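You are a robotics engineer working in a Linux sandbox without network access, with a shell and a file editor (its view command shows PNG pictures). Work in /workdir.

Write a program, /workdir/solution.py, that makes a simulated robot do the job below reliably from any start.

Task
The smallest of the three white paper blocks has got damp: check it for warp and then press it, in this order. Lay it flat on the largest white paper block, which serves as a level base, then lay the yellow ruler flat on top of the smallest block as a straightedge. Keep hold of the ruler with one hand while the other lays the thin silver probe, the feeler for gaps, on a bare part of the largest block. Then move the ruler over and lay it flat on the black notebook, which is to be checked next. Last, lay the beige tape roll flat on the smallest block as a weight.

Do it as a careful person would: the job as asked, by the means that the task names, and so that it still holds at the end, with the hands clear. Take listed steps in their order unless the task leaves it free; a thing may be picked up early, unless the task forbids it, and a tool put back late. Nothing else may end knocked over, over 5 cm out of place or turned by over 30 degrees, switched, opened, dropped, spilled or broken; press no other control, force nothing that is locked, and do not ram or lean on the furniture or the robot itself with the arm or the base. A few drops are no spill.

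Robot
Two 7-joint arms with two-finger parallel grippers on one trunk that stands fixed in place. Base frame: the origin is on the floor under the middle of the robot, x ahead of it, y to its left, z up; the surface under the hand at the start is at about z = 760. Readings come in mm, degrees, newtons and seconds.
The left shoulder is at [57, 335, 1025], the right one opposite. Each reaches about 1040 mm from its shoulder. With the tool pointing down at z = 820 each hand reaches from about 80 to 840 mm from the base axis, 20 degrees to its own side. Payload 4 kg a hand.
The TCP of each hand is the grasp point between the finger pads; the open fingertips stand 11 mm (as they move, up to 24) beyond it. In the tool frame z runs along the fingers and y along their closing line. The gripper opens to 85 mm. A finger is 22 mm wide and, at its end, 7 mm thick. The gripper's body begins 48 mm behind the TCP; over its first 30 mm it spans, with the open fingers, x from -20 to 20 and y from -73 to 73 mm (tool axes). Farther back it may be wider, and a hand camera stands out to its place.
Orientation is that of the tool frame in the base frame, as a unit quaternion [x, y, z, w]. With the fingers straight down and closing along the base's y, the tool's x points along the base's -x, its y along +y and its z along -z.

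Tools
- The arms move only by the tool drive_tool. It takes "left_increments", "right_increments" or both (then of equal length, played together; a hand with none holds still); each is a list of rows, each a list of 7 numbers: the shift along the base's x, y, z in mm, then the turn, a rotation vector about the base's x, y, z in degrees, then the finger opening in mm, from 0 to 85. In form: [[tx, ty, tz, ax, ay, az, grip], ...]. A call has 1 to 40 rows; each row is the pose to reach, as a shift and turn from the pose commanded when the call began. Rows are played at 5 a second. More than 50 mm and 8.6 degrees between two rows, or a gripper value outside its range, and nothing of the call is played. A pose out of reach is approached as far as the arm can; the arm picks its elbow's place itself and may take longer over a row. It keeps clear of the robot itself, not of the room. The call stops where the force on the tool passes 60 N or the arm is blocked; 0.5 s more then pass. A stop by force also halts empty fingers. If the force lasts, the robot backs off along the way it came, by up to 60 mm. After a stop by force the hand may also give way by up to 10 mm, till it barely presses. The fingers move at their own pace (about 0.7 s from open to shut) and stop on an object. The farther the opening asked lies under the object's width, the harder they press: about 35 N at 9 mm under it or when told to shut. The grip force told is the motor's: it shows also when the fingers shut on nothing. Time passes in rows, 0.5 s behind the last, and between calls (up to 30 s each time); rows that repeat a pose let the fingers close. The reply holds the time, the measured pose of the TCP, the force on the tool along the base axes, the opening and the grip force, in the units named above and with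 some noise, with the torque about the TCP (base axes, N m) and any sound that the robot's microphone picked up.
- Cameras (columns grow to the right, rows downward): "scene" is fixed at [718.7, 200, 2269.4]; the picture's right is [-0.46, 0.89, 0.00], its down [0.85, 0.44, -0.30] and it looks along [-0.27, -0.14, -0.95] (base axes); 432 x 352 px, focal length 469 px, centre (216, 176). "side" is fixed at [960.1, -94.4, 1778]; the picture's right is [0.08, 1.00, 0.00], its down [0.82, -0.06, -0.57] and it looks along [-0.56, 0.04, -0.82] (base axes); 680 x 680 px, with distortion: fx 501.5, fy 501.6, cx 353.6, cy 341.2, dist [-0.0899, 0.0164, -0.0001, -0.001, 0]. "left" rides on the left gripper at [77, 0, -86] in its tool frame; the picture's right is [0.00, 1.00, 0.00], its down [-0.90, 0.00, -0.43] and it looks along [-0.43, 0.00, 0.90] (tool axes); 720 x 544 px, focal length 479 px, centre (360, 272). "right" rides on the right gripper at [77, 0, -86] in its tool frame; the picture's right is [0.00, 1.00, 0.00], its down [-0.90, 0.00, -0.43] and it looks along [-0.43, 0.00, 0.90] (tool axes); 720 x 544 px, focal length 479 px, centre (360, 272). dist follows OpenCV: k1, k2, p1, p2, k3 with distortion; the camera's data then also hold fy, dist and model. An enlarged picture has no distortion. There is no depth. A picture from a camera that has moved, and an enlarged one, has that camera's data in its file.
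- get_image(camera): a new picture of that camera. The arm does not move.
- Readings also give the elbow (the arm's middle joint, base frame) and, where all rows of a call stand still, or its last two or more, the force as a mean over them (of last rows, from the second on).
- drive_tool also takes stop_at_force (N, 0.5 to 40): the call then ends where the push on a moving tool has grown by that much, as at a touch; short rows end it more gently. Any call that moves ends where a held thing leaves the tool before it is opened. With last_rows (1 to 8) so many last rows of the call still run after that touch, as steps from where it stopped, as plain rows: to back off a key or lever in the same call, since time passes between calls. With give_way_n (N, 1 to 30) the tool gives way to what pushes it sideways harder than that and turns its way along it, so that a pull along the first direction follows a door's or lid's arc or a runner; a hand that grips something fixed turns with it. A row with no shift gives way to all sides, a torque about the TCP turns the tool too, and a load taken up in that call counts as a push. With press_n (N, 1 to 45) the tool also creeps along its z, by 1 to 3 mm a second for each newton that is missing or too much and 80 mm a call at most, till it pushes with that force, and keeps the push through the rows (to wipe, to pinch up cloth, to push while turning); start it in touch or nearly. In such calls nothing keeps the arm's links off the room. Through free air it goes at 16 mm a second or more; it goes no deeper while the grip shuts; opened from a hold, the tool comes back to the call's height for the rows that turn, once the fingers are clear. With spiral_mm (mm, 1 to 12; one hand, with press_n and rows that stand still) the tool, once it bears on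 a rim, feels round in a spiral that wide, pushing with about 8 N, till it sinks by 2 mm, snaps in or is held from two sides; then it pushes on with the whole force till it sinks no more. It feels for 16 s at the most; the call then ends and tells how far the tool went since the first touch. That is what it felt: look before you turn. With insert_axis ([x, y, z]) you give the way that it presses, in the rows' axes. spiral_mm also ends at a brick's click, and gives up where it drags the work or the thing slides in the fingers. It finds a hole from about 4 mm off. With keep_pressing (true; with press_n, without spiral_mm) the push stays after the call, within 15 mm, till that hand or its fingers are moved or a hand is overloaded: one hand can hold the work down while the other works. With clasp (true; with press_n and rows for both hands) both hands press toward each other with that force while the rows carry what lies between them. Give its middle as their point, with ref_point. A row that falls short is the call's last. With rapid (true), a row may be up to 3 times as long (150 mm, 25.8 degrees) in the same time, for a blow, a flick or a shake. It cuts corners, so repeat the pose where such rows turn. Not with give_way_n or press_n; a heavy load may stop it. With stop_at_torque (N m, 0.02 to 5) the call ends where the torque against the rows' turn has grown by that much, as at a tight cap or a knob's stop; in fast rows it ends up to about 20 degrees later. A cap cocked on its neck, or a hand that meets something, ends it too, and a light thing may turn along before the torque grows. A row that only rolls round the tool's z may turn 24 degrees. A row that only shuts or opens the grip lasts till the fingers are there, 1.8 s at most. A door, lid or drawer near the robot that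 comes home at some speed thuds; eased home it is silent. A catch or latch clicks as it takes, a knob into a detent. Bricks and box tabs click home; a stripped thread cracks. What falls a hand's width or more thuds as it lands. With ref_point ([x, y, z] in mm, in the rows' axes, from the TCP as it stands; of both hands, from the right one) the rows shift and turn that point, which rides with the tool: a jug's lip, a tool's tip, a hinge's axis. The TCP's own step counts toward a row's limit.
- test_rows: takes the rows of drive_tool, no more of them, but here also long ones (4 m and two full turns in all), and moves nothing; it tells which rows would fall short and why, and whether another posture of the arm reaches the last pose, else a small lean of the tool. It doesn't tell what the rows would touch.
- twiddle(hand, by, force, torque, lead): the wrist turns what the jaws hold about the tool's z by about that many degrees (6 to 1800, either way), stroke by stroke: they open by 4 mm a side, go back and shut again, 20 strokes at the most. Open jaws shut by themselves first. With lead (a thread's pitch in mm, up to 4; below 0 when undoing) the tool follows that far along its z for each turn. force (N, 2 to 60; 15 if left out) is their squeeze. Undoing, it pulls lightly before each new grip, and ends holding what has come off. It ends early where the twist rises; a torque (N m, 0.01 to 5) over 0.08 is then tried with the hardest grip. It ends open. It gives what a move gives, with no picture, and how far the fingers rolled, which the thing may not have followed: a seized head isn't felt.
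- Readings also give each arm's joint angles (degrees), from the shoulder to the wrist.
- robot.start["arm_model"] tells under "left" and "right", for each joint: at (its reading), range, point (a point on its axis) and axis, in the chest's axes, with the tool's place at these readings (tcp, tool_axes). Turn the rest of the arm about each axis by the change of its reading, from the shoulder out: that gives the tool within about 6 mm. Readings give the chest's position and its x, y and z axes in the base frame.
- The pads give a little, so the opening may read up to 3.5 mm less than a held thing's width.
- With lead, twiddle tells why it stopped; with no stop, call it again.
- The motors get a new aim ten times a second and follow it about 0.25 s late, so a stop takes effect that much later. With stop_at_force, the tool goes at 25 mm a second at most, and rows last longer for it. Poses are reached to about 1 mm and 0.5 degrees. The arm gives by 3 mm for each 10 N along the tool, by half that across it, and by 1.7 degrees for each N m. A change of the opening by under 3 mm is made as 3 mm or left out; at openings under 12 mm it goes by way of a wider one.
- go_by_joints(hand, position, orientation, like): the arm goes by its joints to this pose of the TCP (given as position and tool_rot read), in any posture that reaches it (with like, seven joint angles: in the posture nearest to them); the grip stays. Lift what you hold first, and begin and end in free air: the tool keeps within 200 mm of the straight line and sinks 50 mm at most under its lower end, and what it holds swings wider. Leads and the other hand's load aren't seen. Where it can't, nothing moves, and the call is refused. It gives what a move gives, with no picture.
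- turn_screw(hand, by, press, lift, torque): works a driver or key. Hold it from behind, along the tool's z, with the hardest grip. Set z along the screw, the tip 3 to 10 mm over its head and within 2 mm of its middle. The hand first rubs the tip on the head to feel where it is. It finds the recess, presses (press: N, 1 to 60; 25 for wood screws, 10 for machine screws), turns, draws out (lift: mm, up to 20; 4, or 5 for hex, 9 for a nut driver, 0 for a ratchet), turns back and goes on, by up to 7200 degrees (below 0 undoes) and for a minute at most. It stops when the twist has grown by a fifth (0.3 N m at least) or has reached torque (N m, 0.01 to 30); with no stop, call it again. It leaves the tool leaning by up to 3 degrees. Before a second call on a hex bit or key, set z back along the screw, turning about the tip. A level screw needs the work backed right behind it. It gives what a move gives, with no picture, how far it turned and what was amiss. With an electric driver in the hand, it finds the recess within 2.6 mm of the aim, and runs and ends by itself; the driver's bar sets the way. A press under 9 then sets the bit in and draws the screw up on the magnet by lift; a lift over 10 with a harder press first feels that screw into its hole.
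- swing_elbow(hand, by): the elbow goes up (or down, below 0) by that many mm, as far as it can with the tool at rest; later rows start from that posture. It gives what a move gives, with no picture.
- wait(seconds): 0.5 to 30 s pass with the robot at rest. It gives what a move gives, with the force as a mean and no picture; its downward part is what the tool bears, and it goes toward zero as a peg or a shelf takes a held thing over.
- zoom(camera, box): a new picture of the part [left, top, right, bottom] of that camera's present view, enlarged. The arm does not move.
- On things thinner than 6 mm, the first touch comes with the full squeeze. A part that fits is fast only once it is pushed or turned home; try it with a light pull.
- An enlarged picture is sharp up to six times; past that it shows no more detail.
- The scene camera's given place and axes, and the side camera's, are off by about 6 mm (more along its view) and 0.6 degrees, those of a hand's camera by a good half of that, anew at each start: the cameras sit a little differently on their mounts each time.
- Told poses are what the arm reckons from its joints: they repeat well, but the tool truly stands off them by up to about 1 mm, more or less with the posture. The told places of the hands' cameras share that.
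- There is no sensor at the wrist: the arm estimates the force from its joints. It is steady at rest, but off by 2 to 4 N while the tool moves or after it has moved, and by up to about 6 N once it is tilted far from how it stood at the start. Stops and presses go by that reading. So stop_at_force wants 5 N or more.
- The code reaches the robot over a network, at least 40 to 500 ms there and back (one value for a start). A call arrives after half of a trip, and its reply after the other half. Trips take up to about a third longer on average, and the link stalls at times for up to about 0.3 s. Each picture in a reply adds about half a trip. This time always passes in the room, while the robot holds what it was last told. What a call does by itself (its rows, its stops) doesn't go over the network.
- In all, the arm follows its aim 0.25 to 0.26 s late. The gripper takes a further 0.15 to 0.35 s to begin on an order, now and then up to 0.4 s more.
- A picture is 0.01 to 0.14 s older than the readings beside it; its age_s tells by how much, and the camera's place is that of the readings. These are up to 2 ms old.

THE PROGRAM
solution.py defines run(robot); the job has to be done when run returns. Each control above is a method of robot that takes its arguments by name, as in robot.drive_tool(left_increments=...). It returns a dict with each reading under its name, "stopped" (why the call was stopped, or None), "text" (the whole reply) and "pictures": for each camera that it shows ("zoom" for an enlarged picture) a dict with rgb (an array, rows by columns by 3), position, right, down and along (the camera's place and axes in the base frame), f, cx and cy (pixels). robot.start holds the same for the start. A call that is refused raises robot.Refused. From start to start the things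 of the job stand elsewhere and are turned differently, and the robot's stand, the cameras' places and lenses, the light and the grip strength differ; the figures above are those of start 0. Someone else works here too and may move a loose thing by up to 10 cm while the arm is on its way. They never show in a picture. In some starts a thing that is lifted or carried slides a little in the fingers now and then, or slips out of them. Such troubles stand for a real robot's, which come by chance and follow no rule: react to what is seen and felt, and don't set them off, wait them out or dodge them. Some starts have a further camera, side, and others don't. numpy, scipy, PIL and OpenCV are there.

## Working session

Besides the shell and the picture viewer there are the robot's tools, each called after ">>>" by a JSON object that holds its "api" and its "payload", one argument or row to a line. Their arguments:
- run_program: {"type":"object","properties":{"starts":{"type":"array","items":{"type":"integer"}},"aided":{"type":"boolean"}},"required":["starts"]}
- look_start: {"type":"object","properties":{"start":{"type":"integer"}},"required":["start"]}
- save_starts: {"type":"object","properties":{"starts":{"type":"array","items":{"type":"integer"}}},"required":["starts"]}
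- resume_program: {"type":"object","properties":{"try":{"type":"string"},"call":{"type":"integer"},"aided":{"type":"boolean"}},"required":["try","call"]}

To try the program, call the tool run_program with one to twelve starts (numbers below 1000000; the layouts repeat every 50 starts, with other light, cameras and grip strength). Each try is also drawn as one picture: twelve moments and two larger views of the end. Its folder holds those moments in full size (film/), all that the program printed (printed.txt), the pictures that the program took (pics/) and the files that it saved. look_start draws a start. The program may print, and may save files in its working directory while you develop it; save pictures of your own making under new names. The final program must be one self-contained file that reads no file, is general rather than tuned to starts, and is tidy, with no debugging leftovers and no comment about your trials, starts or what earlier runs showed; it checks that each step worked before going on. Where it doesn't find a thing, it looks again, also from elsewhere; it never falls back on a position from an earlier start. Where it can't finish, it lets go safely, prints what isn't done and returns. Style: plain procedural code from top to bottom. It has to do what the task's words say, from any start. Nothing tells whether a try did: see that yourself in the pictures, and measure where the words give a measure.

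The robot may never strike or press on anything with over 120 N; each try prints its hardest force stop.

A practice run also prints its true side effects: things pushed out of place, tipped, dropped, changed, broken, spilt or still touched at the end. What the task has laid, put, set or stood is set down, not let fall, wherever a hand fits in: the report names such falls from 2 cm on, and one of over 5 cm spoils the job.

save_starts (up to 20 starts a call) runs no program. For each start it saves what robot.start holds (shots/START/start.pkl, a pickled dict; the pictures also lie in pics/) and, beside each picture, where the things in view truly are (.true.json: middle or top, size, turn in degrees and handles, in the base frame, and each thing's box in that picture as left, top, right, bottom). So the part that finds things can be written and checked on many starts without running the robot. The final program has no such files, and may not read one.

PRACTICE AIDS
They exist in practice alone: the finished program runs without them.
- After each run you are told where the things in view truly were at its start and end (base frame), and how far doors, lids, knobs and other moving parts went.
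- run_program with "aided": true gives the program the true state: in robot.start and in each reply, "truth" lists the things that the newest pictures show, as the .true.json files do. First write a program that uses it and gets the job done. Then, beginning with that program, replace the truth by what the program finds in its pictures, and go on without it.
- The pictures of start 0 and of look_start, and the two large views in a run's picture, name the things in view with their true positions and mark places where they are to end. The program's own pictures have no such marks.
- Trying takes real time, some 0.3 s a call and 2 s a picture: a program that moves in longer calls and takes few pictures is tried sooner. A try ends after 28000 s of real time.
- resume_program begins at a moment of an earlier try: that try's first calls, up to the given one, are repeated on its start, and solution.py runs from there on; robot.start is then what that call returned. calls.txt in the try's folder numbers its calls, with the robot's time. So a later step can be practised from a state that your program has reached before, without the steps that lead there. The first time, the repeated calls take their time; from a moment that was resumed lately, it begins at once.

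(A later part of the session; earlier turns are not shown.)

```bash
cd /workdir && cat build.sh && cat src/a_head.py && cat src/e_job.py
```

```text
#!/bin/bash
# build.sh final|log|inject|drop|...
cd /workdir/src
cat a_head.py b_sight.py c_find.py d_look.py e_job.py > ../solution.py
[ "$1" != final ] && cat h_log.py >> ../solution.py
[ -f h_$1.py ] && [ "$1" != log ] && cat h_$1.py >> ../solution.py
python3 -m py_compile ../solution.py && wc -l ../solution.py
"""Check the small paper block for warp, then press it under the tape roll.

Lengths are in mm and angles in degrees, in the base frame. A thing's place is
[x, y, heading of its long side, height of its underside]. A hand's pose is
(TCP position, yaw, lean): yaw is the way its camera faces, and lean tips the
tool about that direction.
"""
from types import SimpleNamespace

import cv2
import numpy as np
from scipy.optimize import least_squares, linprog
from scipy.spatial.transform import Rotation

TABLE = 760.0
SIDE = {"left": 1, "right": -1}
SHOULDER = {"left": np.array([57.0, 335.0, 1025.0]), "right": np.array([57.0, -335.0, 1025.0])}
ARM_SPAN = (245.0, 725.0)    # shoulder to wrist, nearly folded and nearly stretched
ARM_POSTURE = [-10.0, 25.0, -45.0, 85.0, 20.0, 80.0, 140.0]      # elbow up and out, wrist unwound
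HAND_LENGTH = 309.0      # wrist to TCP
OPEN = 85.0

# Length, width and height. The probe's are those of its handle.
SIZE = {
    "large block": (260.0, 180.0, 10.0),
    "small block": (150.0, 105.0, 10.0),
    "notebook": (210.0, 152.0, 12.5),
    "ruler": (312.0, 34.0, 3.0),
    "probe": (96.0, 6.5, 6.5),
    "tape": (112.0, 112.0, 25.0),
}
NEEDLE = 44.0            # the probe's thin end, ahead of its handle
TAPE_WALL = 18.0
SPIRAL = 6.0             # how far the notebook's rings stand out
FLAT = ("large block", "notebook", "small block")
RESTS_ON = {"large block": (), "notebook": (), "small block": FLAT[:2], "tape": FLAT,
            "ruler": (*FLAT, "tape"), "probe": (*FLAT, "tape")}
SLACK = {"notebook": 4.0, "tape": 2.5, "probe": 2.3, "ruler": 2.5}      # how far a ragged or raised rim may stray
STRAY = 130.0            # how far from its last place a thing is sought at first
CAMERA_PLAY = 2.0        # how far one view may be off against the others

HOVER = TABLE + 65.0     # fingertip height for the last look at a thing
CARRY = TABLE + 36.0     # fingertip height with a load: just over all that lies about
CLASP_CARRY = CARRY - 4.0
TAPE_CARRY = CARRY + 12.0        # the roll may slide down in the fingers
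LOOKOUT = 430.0          # camera height over the table for a wide view
CLASP_LEAN = 15.0
CLASP_FORCE = 22.0
TRIES = 8

MAP_BOX = (150.0, 850.0, -780.0, 860.0)      # x from, x to, y from, y to


# ---------------------------------------------------------------- geometry

def heading(angle):
    return np.array([np.cos(np.radians(angle)), np.sin(np.radians(angle))])


def bearing(vector):
    return np.degrees(np.arctan2(vector[1], vector[0]))


def wrap(angle, period=360.0):
    return (angle + period / 2) % period - period / 2


def to_base(place, points):
    """Points given along and across a thing, as base x and y."""
    return place[:2] + np.asarray(points) @ np.array([heading(place[2]), heading(place[2] + 90)])


def to_thing(place, points):
    return (np.asarray(points) - place[:2]) @ np.array([heading(place[2]), heading(place[2] + 90)]).T


def at_height(points, z):
    points = np.asarray(points, float)
    return np.concatenate([points, np.broadcast_to(z, points.shape[:-1])[..., None]], axis=-1)


def patch(u_from, u_to, v_from, v_to, step=4.0):
    """Points that cover a rectangle, its rim included."""
    u = np.linspace(u_from, u_to, int(abs(u_to - u_from) / step) + 2)
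    v = np.linspace(v_from, v_to, int(abs(v_to - v_from) / step) + 2)
    return np.stack(np.meshgrid(u, v), axis=-1).reshape(-1, 2)


def footprint(name, grow=0.0):
    """The corners of a thing's outer outline, in its own axes."""
    u, v = SIZE[name][0] / 2 + grow, SIZE[name][1] / 2 + grow
    if name == "tape":
        return u * heading(np.arange(0, 360, 10)).T
    ahead = u + (NEEDLE if name == "probe" else 0.0)
    return np.array([[-u, -v], [ahead, -v], [ahead, v], [-u, v]])


def solid(name, place, grow=0.0):
    """The corners of a thing's body in the base frame."""
    corners = to_base(place, footprint(name, grow))
    return np.vstack([at_height(corners, place[3]), at_height(corners, place[3] + SIZE[name][2])])


def depth_in(job, points, name):
    """How far each point lies inside a thing's outline; under zero it is outside."""
    length, width, _ = SIZE[name]
    u, v = np.abs(to_thing(job.places[name], points)).T
    return length / 2 - np.hypot(u, v) if name == "tape" else np.minimum(length / 2 - u, width / 2 - v)


def top_of(job, name):
    return job.places[name][3] + SIZE[name][2]


def support_under(job, name, place):
    """The height of the middle of a thing's underside, as it rests flat or askew on the table and on other things."""
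    length, width, _ = SIZE[name]
    points = footprint(name) if name == "tape" else patch(-length / 2, length / 2, -width / 2, width / 2, step=6.0)
    heights = np.full(len(points), TABLE)
    for other in (set(RESTS_ON[name]) & set(job.places)) - set(job.held.values()):
        over = depth_in(job, to_base(place, points), other) > 3.0
        heights[over] = np.maximum(heights[over], top_of(job, other))
    if np.ptp(heights) == 0.0:
        return heights[0]
    return linprog([0.0, 0.0, 1.0], -at_height(points, 1.0), -heights, bounds=(None, None)).fun


def tip_length(gap):
    """How far the fingertips stand beyond the TCP at this opening."""
    return np.interp(gap, [0, 12, 25, 40, 55, 70, 85], [23.9, 24.2, 23.8, 22.3, 19.9, 16.2, 10.8])


def grip_width(name):
    return TAPE_WALL if name == "tape" else SIZE[name][1]


def attitude(yaw, lean=0.0):
    return Rotation.from_euler("ZXY", [yaw, lean, 180.0], degrees=True)


def easy_yaw(hand, point, yaw, period=180.0):
    """The least turned yaw of this direction that keeps the wrist off its end stop."""
    limit = bearing(point[:2] - SHOULDER[hand][:2]) - 20.0 * SIDE[hand]
    return limit + SIDE[hand] * ((SIDE[hand] * (yaw - limit)) % period)


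def in_reach(hand, pose):
    wrist = pose[0] - attitude(pose[1], pose[2]).apply([0.0, 0.0, HAND_LENGTH])
    return ARM_SPAN[0] < np.linalg.norm(wrist - SHOULDER[hand]) < ARM_SPAN[1]


# ------------------------------------------------------------------ motion

def position(job, hand):
    return np.array(job.now[hand + "_position"], float)


def rotation(job, hand):
    return Rotation.from_quat(job.now[hand + "_tool_rot"])


def gap(job, hand):
    return job.now[hand + "_finger_gap"]


def fingertips(job, hand):
    return position(job, hand) + rotation(job, hand).apply([0.0, 0.0, tip_length(gap(job, hand))])


def tip_height(job, hand):
    return fingertips(job, hand)[2]


def take_load(job, hand, name):
    """Note how a thing sits in the hand, so that its place can follow the hand."""
    place, tips = job.places[name], fingertips(job, hand)
    frame = np.array([*tips[:2], job.yaw[hand]])
    job.held[hand], job.leniency[name], job.snags = name, 0, []
    job.seat[hand] = np.array([*to_thing(frame, place[:2]), wrap(place[2] - frame[2]), place[3] - tips[2]])


def drop_load(job, hand):
    """Note that the load has left the hand and lies on what is under it."""
    name, job.held[hand] = job.held[hand], None
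    job.places[name][3] = support_under(job, name, job.places[name])


def carry_level(job, hand):
    """The fingertips' height at which the hand, with its load if it has one, clears the things on the table."""
    name = job.held[hand]
    return (TAPE_CARRY if name == "tape" else CARRY) - (job.seat[hand][3] if name else 0.0)


def drive(job, rows, **options):
    """Play rows, and keep up with each wrist's whole turns and each load's place."""
    increments = {hand + "_increments": np.round(hand_rows, 3).tolist() for hand, hand_rows in rows.items()}
    job.now = job.robot.drive_tool(**increments, **options)
    for hand in rows:
        job.yaw[hand] += wrap(bearing(rotation(job, hand).apply([-1.0, 0.0, 0.0])) - job.yaw[hand])
        if job.held[hand]:
            tips, seat = fingertips(job, hand), job.seat[hand]
            middle = to_base(np.array([*tips[:2], job.yaw[hand]]), seat[:2])
            job.places[job.held[hand]] = np.array([*middle, job.yaw[hand] + seat[2], tips[2] + seat[3]])
    return job.now["stopped"]


def row_to(job, hand, point, yaw, lean):
    turn = (attitude(yaw, lean) * rotation(job, hand).inv()).as_rotvec(degrees=True)
    return [*(point - position(job, hand)), *turn, job.grip[hand]]


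def lean_of(job, hand):
    upright = Rotation.from_euler("z", -job.yaw[hand], degrees=True) * rotation(job, hand)
    return bearing(upright.apply([0.0, 1.0, 0.0])[1:])


def move(job, goals, step=45.0, **options):
    """Take each hand straight to its pose. False if one was stopped or fell short."""
    starts = {hand: np.array([*position(job, hand), job.yaw[hand], lean_of(job, hand)]) for hand in goals}
    ways = {hand: np.array([*point, yaw, lean]) - starts[hand] for hand, (point, yaw, lean) in goals.items()}
    count = max(max(1.0, np.linalg.norm(way[:3]) / step, np.linalg.norm(way[3:]) / 7.0) for way in ways.values())
    shares = np.linspace(0.0, 1.0, int(np.ceil(count)) + 1)[1:]
    for part in np.array_split(shares, int(np.ceil(len(shares) / 22))):
        poses = {hand: starts[hand] + np.outer(part, ways[hand]) for hand in goals}
        rows = {hand: [row_to(job, hand, pose[:3], pose[3], pose[4]) for pose in poses[hand]] for hand in goals}
        if drive(job, rows, **options):
            return False
        for hand in goals:
            if np.linalg.norm(position(job, hand) - poses[hand][-1, :3]) > 4.0 or abs(job.yaw[hand] - poses[hand][-1, 3]) > 1.5:
                return False
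    return True


def at_level(job, hand, z):
    """The hand's present pose with its fingertips at this height."""
    return position(job, hand) + [0.0, 0.0, z - tip_height(job, hand)], job.yaw[hand], lean_of(job, hand)


def unwind(job, hand):
    """Bring an empty hand's arm into its usual posture, high over its own side of the desk."""
    point, yaw = np.array([450.0, 330.0 * SIDE[hand], TABLE + 300.0]), 20.0 * SIDE[hand]
    move(job, {hand: at_level(job, hand, max(tip_height(job, hand), TABLE + 160.0))})
    job.now = job.robot.go_by_joints(hand=hand, position=point.tolist(),
                                     orientation=attitude(yaw).as_quat().tolist(), like=ARM_POSTURE)
    job.yaw[hand] = yaw


def travel(job, goals):
    """Move through free air, rising first from among the things on the table. False if it did not get there."""
    loads = [job.held[hand] for hand in goals]
    for _ in range(2):
        low = {hand: at_level(job, hand, carry_level(job, hand)) for hand in goals
               if tip_height(job, hand) < carry_level(job, hand) - 4.0}
        if (not low or move(job, low, step=12.0)) and move(job, goals, step=25.0 if any(loads) else 45.0):
            return True
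        if [holds(job, hand) for hand in goals] != loads:
            break
        for hand in goals:
            if not job.held[hand] and not -150.0 < job.now[hand + "_joint angles"][6] < 173.0:
                unwind(job, hand)
    return False


def set_grip(job, hand, opening):
    job.grip[hand] = opening
    drive(job, {hand: [[0, 0, 0, 0, 0, 0, opening]] * 2})


def touch_down(job, hand, surface):
    """Lower the hand till it is felt to bear on something. Returns the fingertips' height."""
    goal = {hand: at_level(job, hand, TABLE - 6.0)}
    load, stopped_at = job.held[hand], np.inf
    while not move(job, goal, step=3.0, stop_at_force=6.0) and holds(job, hand) == load:
        height = tip_height(job, hand)
        if height < surface + 1.5 or height > stopped_at - 1.0:
            break
        stopped_at = height
    return tip_height(job, hand)


def clasp_holds(job):
    """Whether both hands press, and stand the small block's span apart."""
    apart = position(job, "left") - position(job, "right")
    forces = np.array(job.now["left_contact_force"]) - job.now["right_contact_force"]
    return forces @ apart / np.linalg.norm(apart) > 10.0 and 10.0 < np.linalg.norm(apart) - job.clasp_span < 30.0


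def holds(job, hand):
    """The name of what the hand still holds, if anything; fingers that have lost their load close up."""
    name = job.held[hand]
    if name and not (clasp_holds(job) if name == "small block" else abs(gap(job, hand) - grip_width(name)) < 4.0):
        print(f"The {name} is not in the {hand} hand.")
        job.leniency[name] += 2
        drop_load(job, hand)
    return job.held[hand]


def let_go(job, hand, height=HOVER + 20.0):
    """Open a little where the load rests, and lift the fingers straight off it."""
    if job.held[hand]:
        drop_load(job, hand)
    set_grip(job, hand, min(OPEN, gap(job, hand) + 12.0))
    move(job, {hand: at_level(job, hand, height)}, step=15.0)


def park(job, hand):
    """Take a hand out to its own side: high when empty, low over a clear spot with a load."""
    spots = patch(380.0, 500.0, 400.0 * SIDE[hand], 520.0 * SIDE[hand], step=40.0)
    if holds(job, hand):
        room = room_around(job, job.held[hand], TABLE)
        spot = max(spots, key=lambda point: clearance(room, point))
        travel(job, {hand: carry_pose(job, hand, spot, easy_yaw(hand, spot, job.yaw[hand]))})
        return
    spot = spots.mean(axis=0)
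    if SIDE[hand] * position(job, hand)[1] < 250.0 and tip_height(job, hand) < HOVER - 10.0:
        travel(job, {hand: (at_height((spot + position(job, hand)[:2]) / 2, HOVER + 20.0), job.yaw[hand], 0.0)})
    travel(job, {hand: (at_height(spot, TABLE + 220.0), 45.0 * SIDE[hand], 0.0)})


# -------------------------------------------------------- choosing the grips

def pinch(name, along, aside, opening, turn=0.0):
    """A one-handed grip: its middle and yaw in the thing's axes, and the room that the fingers need."""
    fingers = np.vstack([patch(-12, 12, opening / 2, opening / 2 + 13), patch(-12, 12, -opening / 2 - 13, -opening / 2)])
    middle = to_base(np.array([0.0, 0.0, turn]), [along, aside])
    return SimpleNamespace(middle=middle, turn=turn, opening=opening, cost=0.0,
                           fingers=to_base(np.array([*middle, turn]), fingers))


def grips_on(name):
    """All the ways to take a thing, each with a cost for being off balance or a tight fit."""
    length, width, _ = SIZE[name]
    grips = []
    if name == "small block":
        for turn, half in ((0.0, length / 2), (90.0, width / 2)):
            for aside in (0.0, -12.0, 12.0):
                grip = SimpleNamespace(middle=aside * heading(turn + 90), turn=turn, half=half, cost=abs(aside) / 4)
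                fingers = np.vstack([patch(half + 4, half + 26, -12, 12), patch(-half - 26, -half - 4, -12, 12)])
                grip.fingers = to_base(np.array([*grip.middle, turn]), fingers)
                grips.append(grip)
    elif name == "tape":
        for turn in np.arange(0.0, 360.0, 20.0):
< truncated lines 350-473 >
...urn False
    if not still_there(job, name, hand):
        return False
    shut_on(job, hand, name, surface)
    if holds(job, hand):
        move(job, {hand: at_level(job, hand, carry_level(job, hand))}, step=8.0)
    return holds(job, hand) == name


def pick_up(job, hand, name):
    """Take a thing in one hand. It is sought anew after a fall or a miss, and after two misses its neighbours too."""
    for misses in range(TRIES):
        for other in RESTS_ON[name]:
            if misses % 3 == 2 and depth_in(job, job.places[name][:2], other) > -STRAY:
                locate(job, hand, other)
        if misses or job.leniency[name]:
            find(job, hand, name)
        if try_pinch(job, hand, name, choose_grip(job, hand, name)):
            return
        job.grip[hand] = max(job.grip[hand], grip_width(name) + 8.0)
        move(job, {hand: at_level(job, hand, max(HOVER, tip_height(job, hand)))}, step=15.0)
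    raise RuntimeError(f"the {name} could not be picked up")


def carry_pose(job, hand, point, yaw, lean=0.0):
    """The pose that carries the middle of the hand's load over a point."""
    seat = job.seat[hand]
    tips = at_height(point - to_base(np.array([0.0, 0.0, yaw]), seat[:2]), carry_level(job, hand))
    return tips - attitude(yaw, lean).apply([0.0, 0.0, tip_length(gap(job, hand))]), yaw, lean


def set_down(job, hand):
    """Lower the load, if there is one, on to whatever is under it, and let go."""
    if holds(job, hand):
        touch_down(job, hand, TABLE)
        holds(job, hand)
        let_go(job, hand)


def lay_on(job, hand, base, plan):
    """Carry the load to where plan says on the base and lower it till it rests, keeping the grip.

    False if either hand lost its load on the way, or if this one had to set it down to go and look for the base.
    """
    name, loads = job.held[hand], list(job.held.values())
    for _ in range(3):
        arrived = travel(job, {hand: plan(job)})
        if [holds(job, other) for other in SIDE] != loads:
            return False
        if still_there(job, base, hand):
            expected = top_of(job, base) - job.seat[hand][3]
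            sag = 22.0 if name == "tape" else 5.0
            rests = arrived and travel(job, {hand: plan(job)}) and -5.0 < touch_down(job, hand, expected) - expected < sag
            if [holds(job, other) for other in SIDE] != loads:
                return False
            if rests and still_there(job, base, hand):
                return True
        print(f"The {base} is not under the {name} as it should be.")
        if not (base == "notebook" and find_under_load(job, hand, base)):
            break
    set_down(job, hand)
    park(job, "right" if hand == "left" else "left")
    if base == "small block":
        locate(job, hand, "large block")
    find(job, hand, base)
    return False


# ---------------------------------------------------------- where things go

def probe_spot(job, way):
    return job.places["large block"][:2] + (SIZE["large block"][0] / 2 - 32.0) * heading(way)


def small_block_goal(job, grip):
    """Place for the small block: square on the large one, at the end that leaves the other to the right hand."""
    large = job.places["large block"]
    axis = 80.0 + wrap(large[2] - 80.0, 180.0)
    if not in_reach("right", (at_height(probe_spot(job, axis + 180.0), CARRY), 0.0, 0.0)):
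        axis += 180.0
    line = 92.0 + wrap(axis - 92.0, 90.0)
    lengthwise = abs(wrap(line - grip.turn - axis, 180.0)) < 45.0
    return np.array([*(large[:2] + (40.0 if lengthwise else 50.0) * heading(axis)), line - grip.turn])


def bare_end(job):
    """The direction from the small block to the roomier end of the large one."""
    large = job.places["large block"]
    return large[2] + (180.0 if to_thing(large, job.places["small block"][:2])[0] > 0.0 else 0.0)


def ruler_on_block(job):
    """Across the small block, far enough from the probe's spot to leave room for the other hand."""
    way, middle = bare_end(job), job.places["small block"][:2]
    point = middle - np.clip(142.0 - np.linalg.norm(middle - probe_spot(job, way)), 6.0, 25.0) * heading(way)
    return carry_pose(job, "left", point, easy_yaw("left", point, way + 90.0))


def probe_on_block(job):
    """Across the large block's bare end, with the right hand leaning away from the left one."""
    way = bare_end(job)
    point = probe_spot(job, way)
    yaw = easy_yaw("right", point, way + 90.0)
    point = point - NEEDLE / 2 * heading(yaw + job.seat["right"][2])
    poses = [carry_pose(job, "right", point, yaw, lean * np.sign(wrap(yaw - way))) for lean in (10.0, 5.0, 0.0)]
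    return next((pose for pose in poses if in_reach("right", pose)), poses[-1])


def ruler_on_notebook(job):
    """Along the notebook, off its spiral, and with the ends clear of the things around it."""
    notebook = job.places["notebook"]
    room = room_around(job, "notebook", top_of(job, "notebook"))
    length, width, _ = SIZE["ruler"]
    body = patch(-length / 2, length / 2, -width / 2, width / 2)
    choices = []
    for turn in (0.0, -10.0, 10.0, -20.0, 20.0):
        for along in (0.0, -12.0, 12.0, -24.0, 24.0):
            place = np.array([*to_base(notebook, [along, 0.0]), notebook[2] + turn])
            choices.append((min(clearance(room, to_base(place, body)), 15.0) - abs(turn) / 4 - abs(along) / 4, *place))
    point, yaw = np.array(max(choices)[1:3]), max(choices)[3]
    return carry_pose(job, "left", point, easy_yaw("left", point, yaw))


def tape_on_block(job):
    point = job.places["small block"][:2]
    return carry_pose(job, "right", point, easy_yaw("right", point, job.yaw["right"], 360.0))


# --------------------------------------------------- carrying in both hands

def clasp_move(job, shift, turn=0.0, step=10.0, settle=2):
    """Shift and turn the small block, which the hands press between them."""
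    count = int(np.clip(np.ceil(max(np.linalg.norm(shift) / step, abs(turn) / 2.5)), 1, 40 - settle))
    shares = [0.5 - 0.5 * np.cos(np.pi * min(1.0, (row + 1) / count)) for row in range(count + settle)]
    rows = [[*(share * np.asarray(shift)), 0.0, 0.0, share * turn, 0.0] for share in shares]
    middle = (position(job, "left") - position(job, "right")) / 2
    drive(job, {"left": rows, "right": rows}, clasp=True, press_n=CLASP_FORCE, ref_point=middle.tolist())


def unclasp(job):
    """Set the small block down if it is still held, ease both hands off sideways and lift them."""
    if holds(job, "right"):
        place = job.places["small block"]
        clasp_move(job, [0.0, 0.0, support_under(job, "small block", place) - place[3]], step=3.0)
        drop_load(job, "right")
    way = heading(bearing(position(job, "left") - position(job, "right")))
    steps = ((4, 0), (8, 0), (12, 1), (16, 2), (20, 4), (24, 7))
    drive(job, {hand: [[*(side * out * way), up, 0, 0, 0, 0] for out, up in steps] for hand, side in SIDE.items()})
    move(job, {hand: at_level(job, hand, HOVER) for hand in SIDE}, step=15.0)


def try_clasp(job, grip):
    """Bring the shut hands down on two sides of the small block, press it between them and lift it."""
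    job.grip.update(left=0.0, right=0.0)
    place = job.places["small block"]
    if not travel(job, clasp_poses(to_base(place, grip.middle), clasp_line(place, grip), grip.half + 5.0, HOVER)):
        return False
    if not still_there(job, "small block", "left", "right"):
        return False
    place = job.places["small block"]
    middle, line = to_base(place, grip.middle), clasp_line(place, grip)
    move(job, clasp_poses(middle, line, grip.half + 4.0, place[3] + 28.0), step=15.0)
    beside = clasp_poses(middle, line, grip.half + 4.0, place[3] + 1.5)
    for _ in range(3):
        if move(job, beside, step=3.0, stop_at_force=7.0):
            break
    if any(position(job, hand)[2] > pose[0][2] + 2.0 for hand, pose in beside.items()):
        print("A hand met something beside the small block.")
        note_snag(job, "small block", grip)
        return False
    if not still_there(job, "small block", "left", "right"):
        return False
    job.clasp_span = 2 * grip.half
    clasp_move(job, np.zeros(3), settle=14)
    take_load(job, "right", "small block")
    if holds(job, "right"):
        clasp_move(job, [0.0, 0.0, CLASP_CARRY - job.places["small block"][3]], step=4.0)
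    if not holds(job, "right"):
        unclasp(job)
    return job.held["right"] is not None


def carry_to_large_block(job, grip):
    """Bring the clasped block over its place, and see that the large block is still under it."""
    seen = False
    for _ in range(2 * TRIES):
        goal, place = small_block_goal(job, grip), job.places["small block"]
        shift, turn = goal[:2] - place[:2], wrap(goal[2] - place[2], 180.0)
        if np.linalg.norm(shift) > 4.0 or abs(turn) > 2.5:
            clasp_move(job, at_height(shift, 0.0), turn)
            seen = seen and np.linalg.norm(shift) < 20.0
        elif seen:
            return
        else:
            seen = still_there(job, "large block", "left", "right")
            if not seen and not find_under_load(job, "right", "large block"):
                return
        if not holds(job, "right"):
            return


# ---------------------------------------------------------------- the steps

def small_block_is_laid(job):
    corners = to_base(job.places["small block"], footprint("small block"))
    along = to_thing(job.places["large block"], corners)[:, 0]
    bare = SIZE["large block"][0] / 2 - min(along.max(), -along.min())
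    return depth_in(job, corners, "large block").min() > 1.0 and bare > 75.0


def probe_is_laid(job):
    points = to_base(job.places["probe"], patch(-SIZE["probe"][0] / 2, SIZE["probe"][0] / 2 + NEEDLE, 0.0, 0.0))
    return depth_in(job, points, "large block").min() > 0.0 and depth_in(job, points, "small block").max() < -6.0


def ruler_is_laid(job):
    return np.linalg.norm(job.places["ruler"][:2] - job.places["notebook"][:2]) < 45.0


def tape_is_laid(job):
    return np.linalg.norm(job.places["tape"][:2] - job.places["small block"][:2]) < 20.0


def lay_small_block(job):
    """The block is wider than a gripper opens, so both hands carry it between them."""
    for _ in range(TRIES):
        if small_block_is_laid(job):
            return
        grip = choose_grip(job, "right", "small block")
        clasped = try_clasp(job, grip)
        if clasped:
            carry_to_large_block(job, grip)
            unclasp(job)
        travel(job, {hand: at_level(job, hand, HOVER) for hand in SIDE})
        park(job, "left")
        if clasped:
            locate(job, "right", "large block", "small block")
        else:
            find(job, "right", "small block")
    raise RuntimeError("the small block could not be laid on the large one")


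def hold_ruler_on_block(job, regrip):
    """Lay the ruler on the small block and keep it pressed there. A ruler taken up askew is let lie flat first."""
    if not lay_on(job, "left", "small block", ruler_on_block):
        return False
    if regrip:
        drop_load(job, "left")
        set_grip(job, "left", grip_width("ruler") + 8.0)
        surface = touch_down(job, "left", top_of(job, "small block"))
        shut_on(job, "left", "ruler", surface)
    drive(job, {"left": [[0, 0, -3.0, 0, 0, 0, job.grip["left"]]]})
    return holds(job, "left") == "ruler"


def check_for_warp(job):
    """Hold the ruler on the small block with the left hand while the right one lays the probe."""
    ruler_picks = 0
    for _ in range(TRIES):
        if not holds(job, "right"):
            park(job, "left")
            pick_up(job, "right", "probe")
        park(job, "right")
        if not holds(job, "left"):
            pick_up(job, "left", "ruler")
            ruler_picks += 1
        if not (holds(job, "right") and hold_ruler_on_block(job, regrip=ruler_picks > 1)):
            continue
        if holds(job, "right") and lay_on(job, "right", "large block", probe_on_block) and holds(job, "left"):
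            let_go(job, "right", CARRY + 6.0)
            laid = holds(job, "left") and still_there(job, "probe", "right") and probe_is_laid(job)
            park(job, "right")
            if laid:
                return
        elif not holds(job, "right"):
            park(job, "right")
    raise RuntimeError("the probe could not be laid while the ruler was held")


def move_onto(job, hand, name, base, plan, is_laid):
    """Lay a thing on a base, let go, and see that it lies there."""
    for _ in range(TRIES):
        if not holds(job, hand):
            pick_up(job, hand, name)
        if not lay_on(job, hand, base, plan):
            continue
        let_go(job, hand)
        locate(job, hand, base, name)
        if is_laid(job):
            park(job, hand)
            return
    raise RuntimeError(f"the {name} could not be laid on the {base}")


def give_up(job):
    """Set down whatever is held where it is, and take the hands away."""
    if holds(job, "right") == "small block":
        unclasp(job)
    for hand in SIDE:
        set_down(job, hand)
    for hand in SIDE:
        park(job, hand)


def run(robot):
    job = SimpleNamespace(
        robot=robot, now=robot.start, places={}, hunch={}, leniency=dict.fromkeys(SIZE, 0), seat={}, clasp_span=0.0,
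        clutter=np.ones(grid(MAP_BOX, 1.0).shape[:2], np.uint8), mat=None, snags=[],
        mount={hand: np.zeros(6) for hand in SIDE}, grip=dict.fromkeys(SIDE, OPEN),
        yaw=dict.fromkeys(SIDE, 0.0), held=dict.fromkeys(SIDE))
    steps = ["lay the small block on the large one", "hold the ruler on it and lay the probe",
             "lay the ruler on the notebook", "lay the tape on the small block"]
    done = 0
    try:
        for hand in SIDE:
            if job.now[hand + "_joint angles"][6] < 0.0:
                unwind(job, hand)
        views = survey(job, list(SIDE))
        outline_desk(job, views)
        calibrate(job, views)
        missing = [name for name in SIZE if not recognise(job, name, views)]
        update_map(job, views)
        for name in missing:
            hand = "left" if job.hunch[name][1] > 0.0 else "right"
            find(job, hand, name)
            park(job, hand)

        for _ in range(3):
            done = 0
            lay_small_block(job)
            done = 1
            check_for_warp(job)
            done = 2
            move_onto(job, "left", "ruler", "notebook", ruler_on_notebook, ruler_is_laid)
            locate(job, "right", "large block", "small block", "probe")
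            if small_block_is_laid(job) and probe_is_laid(job):
                break
        else:
            raise RuntimeError("the small block or the probe does not stay on the large block")
        done = 3
        move_onto(job, "right", "tape", "small block", tape_on_block, tape_is_laid)
        print("Done.")
    except (RuntimeError, robot.Refused) as reason:
        print(f"Stopped: {reason}. Not done: {'; '.join(steps[done:])}.")
        give_up(job)
```

```bash
cd /workdir && sed -n 255,385p src/e_job.py | head -0; grep -n "def grips_on" src/e_job.py; sed -n '/^def grips_on/,/^def pick_up/p' src/e_job.py
```

```text
13:def grips_on(name):
def grips_on(name):
    """All the ways to take a thing, each with a cost for being off balance or a tight fit."""
    length, width, _ = SIZE[name]
    grips = []
    if name == "small block":
        for turn, half in ((0.0, length / 2), (90.0, width / 2)):
            for aside in (0.0, -12.0, 12.0):
                grip = SimpleNamespace(middle=aside * heading(turn + 90), turn=turn, half=half, cost=abs(aside) / 4)
                fingers = np.vstack([patch(half + 4, half + 26, -12, 12), patch(-half - 26, -half - 4, -12, 12)])
                grip.fingers = to_base(np.array([*grip.middle, turn]), fingers)
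                grips.append(grip)
    elif name == "tape":
        for turn in np.arange(0.0, 360.0, 20.0):
            grips.append(pinch(name, 0.0, (width - TAPE_WALL) / 2, TAPE_WALL + 18.0, turn))
    else:
        ample = 9.0 if name == "probe" else 6.0
        for along in (0.0, -12.0, 12.0, -24.0, 24.0):
            for play, aside in ((ample, 0.0), (5.0, 0.0), (4.0, 0.0), (4.0, -1.5), (4.0, 1.5)):
                grips.append(pinch(name, along, aside, width + 2 * play))
                grips[-1].cost = abs(along) / 8 + (ample - play) / 2 + abs(aside) / 2
    return grips


def pinch_pose(hand, place, grip, z):
    point = to_base(place, grip.middle)
    return at_height(point, z + tip_length(grip.opening)), easy_yaw(hand, point, place[2] + grip.turn), 0.0


def clasp_poses(middle, line, half, z):
    """Both shut hands leaning in on a block, their tips half its span from its middle and at height z."""
    poses = {}
    for hand, side in SIDE.items():
        yaw, lean = line - 90.0, -side * CLASP_LEAN
        inner, outer = attitude(yaw, lean).apply([[0.0, -7.0 * side, 24.0], [0.0, 7.0 * side, 24.0]])
        poses[hand] = (at_height(middle + side * half * heading(line) - inner[:2], z - outer[2]), yaw, lean)
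    return poses


def clasp_line(place, grip):
    """The direction from the right hand to the left one."""
    return 105.0 + wrap(place[2] + grip.turn - 105.0, 180.0)


def grip_merit(job, hand, name, place, grip, room):
    """Room for the fingers less the grip's cost; under zero the grip is of no use."""
    free = clearance(room, to_base(place, grip.fingers))
    cost = grip.cost
    if name == "small block":
        line = clasp_line(place, grip)
        poses = clasp_poses(to_base(place, grip.middle), line, grip.half + 12.0, place[3])
        if not 45.0 < line < 150.0 or not all(in_reach(side, pose) for side, pose in poses.items()):
            return -100.0
        cost += abs(line - 100.0) / 15
    else:
        pose = pinch_pose(hand, place, grip, HOVER)
        if not in_reach(hand, pose):
            return -100.0
        if name == "tape":
            cost += abs(wrap(bearing(pose[0][:2] - place[:2]) + 130.0)) / 30
    return 20.0 + min(free, 8.0) - cost if free >= 1.0 else free - 1.0 - cost / 10


def best_grip(job, hand, name, place, room):
    grips = grips_on(name)
    merits = [grip_merit(job, hand, name, place, grip, room) for grip in grips]
    return max(merits), grips[int(np.argmax(merits))]


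def slide_free(job, hand, name, room):
    """Press a thing that is hemmed in with the shut fingertips, and slide it to where it can be taken."""
    place = job.places[name]
    length, width, _ = SIZE[name]
    body = to_base(place, patch(-length / 2, length / 2, -width / 2, width / 2, step=6.0))
    least = min(2.0, clearance(room, body) - 1.0)
    choices = []
    for way in heading(place[2] + np.arange(0.0, 360.0, 30.0)).T:
        for distance in (8.0, 16.0, 24.0, 36.0, 48.0, 64.0):
            shifted = place + [*(distance * way), 0.0, 0.0]
            if clearance(room, body + distance * way) < least or clearance(job.mat, to_base(shifted, patch(-15, 15, -15, 15))) == 0:
                break
            choices.append((best_grip(job, hand, name, shifted, room)[0] - distance / 10, *(distance * way)))
    if not choices or max(choices)[0] < 0.0:
        return False
    shift = np.array(max(choices)[1:])
    job.grip[hand] = 0.0
    above = (at_height(place[:2], HOVER + tip_length(0.0)), easy_yaw(hand, place, place[2] + 90.0), 0.0)
    if travel(job, {hand: above}) and still_there(job, name, hand):
        if -7.0 < touch_down(job, hand, top_of(job, name)) - top_of(job, name) < 10.0:
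            shares = [0.0, 0.0, 0.0, *np.linspace(0.0, 1.0, int(np.linalg.norm(shift) / 4) + 2)]
            drive(job, {hand: [[*(share * shift), 0, 0, 0, 0, 0] for share in shares]}, press_n=8.0)
            job.places[name] = place + [*shift, 0.0, 0.0]
        move(job, {hand: at_level(job, hand, HOVER)}, step=15.0)
    return True


def choose_grip(job, hand, name):
    """The best grip on a thing, after sliding it clear of its neighbours if need be."""
    for slides_left in (2, 1, 0):
        room = room_around(job, name, job.places[name][3])
        merit, grip = best_grip(job, hand, name, job.places[name], room)
        if merit > 0.0 or name == "tape" or not slides_left or not slide_free(job, hand, name, room):
            break
        find(job, hand, name)
    if merit <= -100.0:
        raise RuntimeError(f"the {name} is out of reach")
    return grip


# ------------------------------------------------------ carrying in one hand

def shut_on(job, hand, name, surface):
    """Shut the fingers on a thing; on a thin one with their tips bearing lightly on the surface beside it."""
    level = surface + {"tape": 4.0, "probe": -1.0, "ruler": -3.0}[name]
    drive(job, {hand: [[0, 0, level + tip_length(grip_width(name)) - position(job, hand)[2], 0, 0, 0, job.grip[hand]]]})
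    set_grip(job, hand, max(0.0, grip_width(name) - 12.0))
    take_load(job, hand, name)
    seat = job.seat[hand]
    seat[3] = surface - tip_height(job, hand)
    if name == "tape":
        seat[:2] = 0.0, np.sign(seat[1]) * (SIZE[name][1] - TAPE_WALL) / 2
    else:
        seat[1:3] = 0.0, 180.0 * np.round(seat[2] / 180.0)


def try_pinch(job, hand, name, grip):
    """Come down round a thing, feel for the surface, see that it is between the fingers, and lift it."""
    job.grip[hand] = grip.opening
    if not (travel(job, {hand: pinch_pose(hand, job.places[name], grip, HOVER)}) and still_there(job, name, hand)):
        return False
    place = job.places[name]
    if not move(job, {hand: pinch_pose(hand, place, grip, max(CARRY, top_of(job, name) + 15.0))}, step=15.0):
        return False
    surface = touch_down(job, hand, place[3])
    if surface > place[3] + 2.5:
        print(f"The fingers met something beside the {name}.")
        note_snag(job, name, grip)
        return False
    if not still_there(job, name, hand):
        return False
    shut_on(job, hand, name, surface)
    if holds(job, hand):
        move(job, {hand: at_level(job, hand, carry_level(job, hand))}, step=8.0)
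    return holds(job, hand) == name


def pick_up(job, hand, name):
```

```bash
cd /workdir && cat src/d_look.py; cat src/h_log.py; cat src/h_inject.py; cat summ.py
```

```text
# ----------------------------------------------------------------- looking

def lookout_pose(hand, point, turn=0.0, height=LOOKOUT):
    """A pose from which the hand's camera has this point of the table in the clear part of its view."""
    yaw = bearing(point - SHOULDER[hand][:2]) + SIDE[hand] * (10.0 + turn)
    pose = (at_height(point - (0.3 * height - 77.0) * heading(yaw), TABLE + height - 86.0), yaw, 0.0)
    outward = heading(bearing(pose[0][:2] - SHOULDER[hand][:2]))
    for _ in range(40):
        if not in_reach(hand, pose):
            pose[0][:2] -= 10.0 * outward * np.sign(np.linalg.norm(pose[0][:2] - SHOULDER[hand][:2]) - 300.0)
    return pose


def survey(job, hands, farther=0.0):
    """Views of the whole near part of the desk, from the hands named."""
    views = []
    job.grip.update(dict.fromkeys(hands, OPEN))
    for x, y, height, yaw in ((380, 150, 370, -10), (470, 150, 140, 30), (480, 190, 370, 90), (380, 520, 370, 25)):
        travel(job, {hand: (np.array([x + farther, y * SIDE[hand], TABLE + height]), yaw * SIDE[hand], 0.0) for hand in hands})
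        views += [take_view(job, hand) for hand in hands]
    return views


def find(job, hand, name):
    """Look for a thing from high up: where it should be, then from other sides, then all over the desk."""
    job.grip[hand] = OPEN
    last, views = job.places[name][:2] if name in job.places else job.hunch[name], []
    for shift, turn, height in ((0.0, 0.0, LOOKOUT), (0.0, 80.0, LOOKOUT), (-70.0, 30.0, 300.0), (70.0, 0.0, 300.0)):
        travel(job, {hand: lookout_pose(hand, last + [shift, 0.0], turn, height)})
        views.append(take_view(job, hand))
        if recognise(job, name, views[-1:], last) or (len(views) > 1 and recognise(job, name, views, last)):
            update_map(job, views)
            return
    hands = [other for other in SIDE if not holds(job, other)]
    views = survey(job, hands, farther=70.0)
    if not recognise(job, name, views):
        raise RuntimeError(f"the {name} is not to be found")
    update_map(job, views)
    for other in hands:
        park(job, other)


def shift_load(job, hand, point):
    """Bring the middle of the load over a point, at carrying height."""
    if job.held[hand] == "small block":
        place = job.places["small block"]
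        clasp_move(job, at_height(point - place[:2], CLASP_CARRY - place[3]))
    else:
        travel(job, {hand: carry_pose(job, hand, point, job.yaw[hand])})


def find_under_load(job, hand, name):
    """Look for a thing from several places, without taking the load higher than it may fall."""
    hands = list(SIDE) if job.held[hand] == "small block" else [hand]
    last, views = job.places[name][:2], []
    frame = np.array([*last, job.yaw[hand]])
    for shift in ((90, -50), (90, 50), (0, 80), (-70, 50), (-70, -50), (0, -80), (0, 0)):
        shift_load(job, hand, to_base(frame, shift))
        if not holds(job, hand):
            break
        views += [take_view(job, looking) for looking in hands]
        if recognise(job, name, views, last, in_part=True):
            return True
    return False


def still_there(job, name, *hands):
    """Take a close look from where the hands stand: is the thing where it was?"""
    return confirm(job, name, [take_view(job, hand) for hand in hands])


def locate(job, hand, *names):
    """Look down on things where they should be, the lowest first, and search for any that is not there."""
    job.grip[hand] = OPEN
    travel(job, {hand: lookout_pose(hand, np.mean([job.places[name][:2] for name in names], axis=0), height=380.0)})
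    views = [take_view(job, hand)]
    for name in names:
        if not confirm(job, name, views, least_seen=0.3):
            find(job, hand, name)

# ======== development harness ========
import pickle, sys, time, builtins, traceback
DEV={'truth':{}, 'n':0, 'views':[], 'calls':[], 'last':{}}
TNAME={'large block':'large paper block','small block':'postcard block','notebook':'notebook','ruler':'ruler','probe':'stirring probe','tape':'masking tape'}
_log=open('log.txt','w')
def log(*a):
    builtins.print(*a,file=_log,flush=True)
def print(*a):
    log('PRINT',*a); builtins.print(*a)
def tplace(name,t):
    yaw=t['yaw']+(90 if name=='notebook' else 0); c=np.array(t['centre'][:2],float)
    if name=='probe': c=c-22*heading(yaw)
    return np.array([*c,yaw,t['centre'][2]-{'large block':5,'small block':5,'notebook':6,'ruler':1.4,'probe':3.6,'tape':12.4}[name]])
def _truth(r):
    for t in r.get('truth') or []:
        if t['name'] in TNAME.values():
            o=DEV['truth'].get(t['name'])
            if o and (np.linalg.norm(np.array(o['centre'])-t['centre'])>1.5 or abs(o['tilt']-t['tilt'])>1 or abs(wrap(o['yaw']-t['yaw']))>1.5):
                log('        >>',t['name'],t['centre'],t['yaw'],'tilt',t['tilt'])
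            DEV['truth'][t['name']]=t
_drive=drive
def drive(job,rows,**o):
    s=_drive(job,rows,**o); r=job.now; DEV['n']+=1
    who=[f.name for f in traceback.extract_stack()[:-1] if f.name not in('move','travel','drive','w')][-1]
    log(f"    {DEV['n']} t{r['time']} {who}",*[f"|{h[0]} {r[h+'_position']} y{job.yaw[h]:.0f} F{r[h+'_contact_force']} g{r[h+'_finger_gap']}" +f" j{r[h+'_joint angles'][6]:.0f}" for h in rows],
        (s or '').replace('the force on the tool changed by as much as was asked','touch').split('; the commanded')[0], *[l for l in r['text'].splitlines() if any(k in l for k in ('short','sound','heard','thud'))])
    _truth(r); return s
_take=take_view
def take_view(job,hand):
    g=job.robot.get_image; box={}
    class P:
        def get_image(self,**k): box['r']=g(**k); return box['r']
    rb=job.robot; job.robot=P()
    try: v=_take(job,hand)
    finally: job.robot=rb
    DEV['n']+=1; _truth(box['r']); p=box['r']['pictures'][hand]
    who=[f.name for f in traceback.extract_stack()[:-1] if f.name not in('w','<listcomp>')][-3:]
    rec=dict(hand=hand,pic={k:(cv2.imencode('.png',np.asarray(x))[1] if k=='rgb' else x) for k,x in p.items()},now={k:x for k,x in job.now.items() if k not in('pictures','truth','text')},
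             held=dict(job.held),truth=dict(DEV['truth']),who=who,places={k:x.copy() for k,x in job.places.items()},subject=DEV.get('subject'),mount=job.mount[hand].copy())
    v.index=len(DEV['views']); DEV['views'].append(rec); log('    view',v.index,hand,who[-1],DEV.get('subject'))
    return v
_fp=fit_place; FITS=[]
def fit_place(*a):
    f=_fp(*a); FITS.append(f); return f
def _fitinfo(job,n,views,fn):
    f=max(FITS,key=lambda fit: fit.agree ** 2 * min(fit.seen, 0.8)) if FITS else None; FITS.clear()
    return '' if f is None else f'seen {f.seen:.2f} agree {f.agree:.2f} worst {f.worst:.2f} pin {int(f.pinned)} at {np.round(f.place).tolist()}'
DEV['fit']=_fitinfo
def _wrap(fn):
    f=globals()[fn]
    def w(job,*a,**k):
        names=[x for x in a if isinstance(x,str) and x in SIZE]
        if names: DEV['subject']=names[0]
        quiet=fn in('confirm','recognise','choose_grip','still_there')
        if not quiet: log(fn,*[x for x in a if isinstance(x,str)])
        if fn in('confirm','recognise'): FITS.clear()
        before={n:p.copy() for n,p in job.places.items()}; t0=time.process_time(); r=f(job,*a,**k)
        if fn in('confirm','recognise','recognise_all'):
            for n in (names or SIZE):
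                t=DEV['truth'].get(TNAME[n]); p=job.places.get(n)
                e=None if t is None or p is None else p-tplace(n,t)
                if e is not None: e[2]=0 if n=='tape' else wrap(e[2],360 if n=='probe' else 180)
                log('  ',fn,n,bool(r) if names else n in r,None if p is None else np.round(p,1).tolist(),'ERR',None if e is None else np.round(e,1).tolist(),f'cpu {time.process_time()-t0:.1f}',DEV['fit'](job,n,a[1],fn))
            DEV['calls'].append(dict(fn=fn,name=names[0],views=[v.index for v in a[1]],before=before,ok=r,args=a[2:],kw=k,truth=dict(DEV['truth'])))
        elif fn=='calibrate': pickle.dump((job.mount,job.mat),open('cal.pkl','wb')); log('   mounts',np.round(job.mount['left'],1),np.round(job.mount['right'],1),f'cpu {time.process_time()-t0:.1f}')
        elif fn=='choose_grip':
            log('   grip',names[0],'mid',np.round(r.middle,1),'turn',r.turn,'open',getattr(r,'opening',None),'free',round(float(clearance(room_around(job,names[0],job.places[names[0]][3]),to_base(job.places[names[0]],r.fingers))),1))
        elif fn in('try_pinch','try_clasp','lay_on','slide_free'): log('  ->',fn,r)
        return r
    globals()[fn]=w
for _f in 'survey calibrate find find_under_load unwind locate still_there confirm recognise choose_grip slide_free try_pinch pick_up lay_on try_clasp move_onto give_up'.split(): _wrap(_f)
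_run=run
def run(robot):
    _truth(robot.start); DEV['t0']=dict(DEV['truth'])
    try: _run(robot)
    finally:
        pickle.dump(DEV['views'],open('views.pkl','wb')); pickle.dump(DEV['calls'],open('calls.pkl','wb'))

_lay=lay_on; _seen=set()
def lay_on(job,hand,base,plan):
    key=(job.held[hand],base); rng=np.random.default_rng(int(abs(DEV['t0']['ruler']['centre'][1])*7+job.now['time']*10))
    if key not in _seen and key!=('probe','large block'):
        _seen.add(key)
        if base=='notebook': d=rng.uniform(35,100)*heading(rng.uniform(0,360))
        else:
            L=job.places['large block']; a=bare_end(job); d=rng.uniform(25,70)*heading(a+rng.uniform(-25,25))
        if base=='notebook' or rng.random()<0.6:
            job.places[base]=job.places[base]+[*d,rng.uniform(-4,4),0]; log('PRINT INJECT',key,np.round(d))
    return _lay(job,hand,base,plan)
import sys,glob,re,os
# summ.py '<glob>' [maxlines]: notable lines only
ds=sorted(glob.glob('runs/'+sys.argv[1])); mx=int(sys.argv[2]) if len(sys.argv)>2 else 12
for d in ds:
    if not os.path.exists(d+'/log.txt'): print('==',d,'no log'); continue
    L=open(d+'/log.txt').read().splitlines(); print('==',d,len(L)); n=0
    for i,l in enumerate(L):
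        bad=any(k in l for k in ('PRINT',' False','slide_free','give_up','short','sound','thud')) or ('stopped' in l and not l.rstrip().endswith('touch'))
        if l.strip().startswith('->') and 'slide' not in l or 'left the tool' in l: bad=False
        m=re.search(r'free (-?[\d.]+)',l)
        if m and float(m.group(1))<4: bad=True
        m=re.search(r'ERR \[(.*?)\]',l)
        if m:
            e=[abs(float(x)) for x in m.group(1).split(',')]
            if max(e[:2])>float(os.environ.get('TOL',5)) or e[2]>3 or e[3]>3: bad=True
        if bad and 'PRINT Done' not in l:
            n+=1
            if n<=mx: print('  ',i+1,re.sub(r' cpu [\d.]+| pin \d|\.0\b','',l.strip())[:170])
    if n>mx: print('   ...',n-mx,'more')
```

```bash
cd /workdir && ./build.sh inject
```

```text
1400 ../solution.py
```

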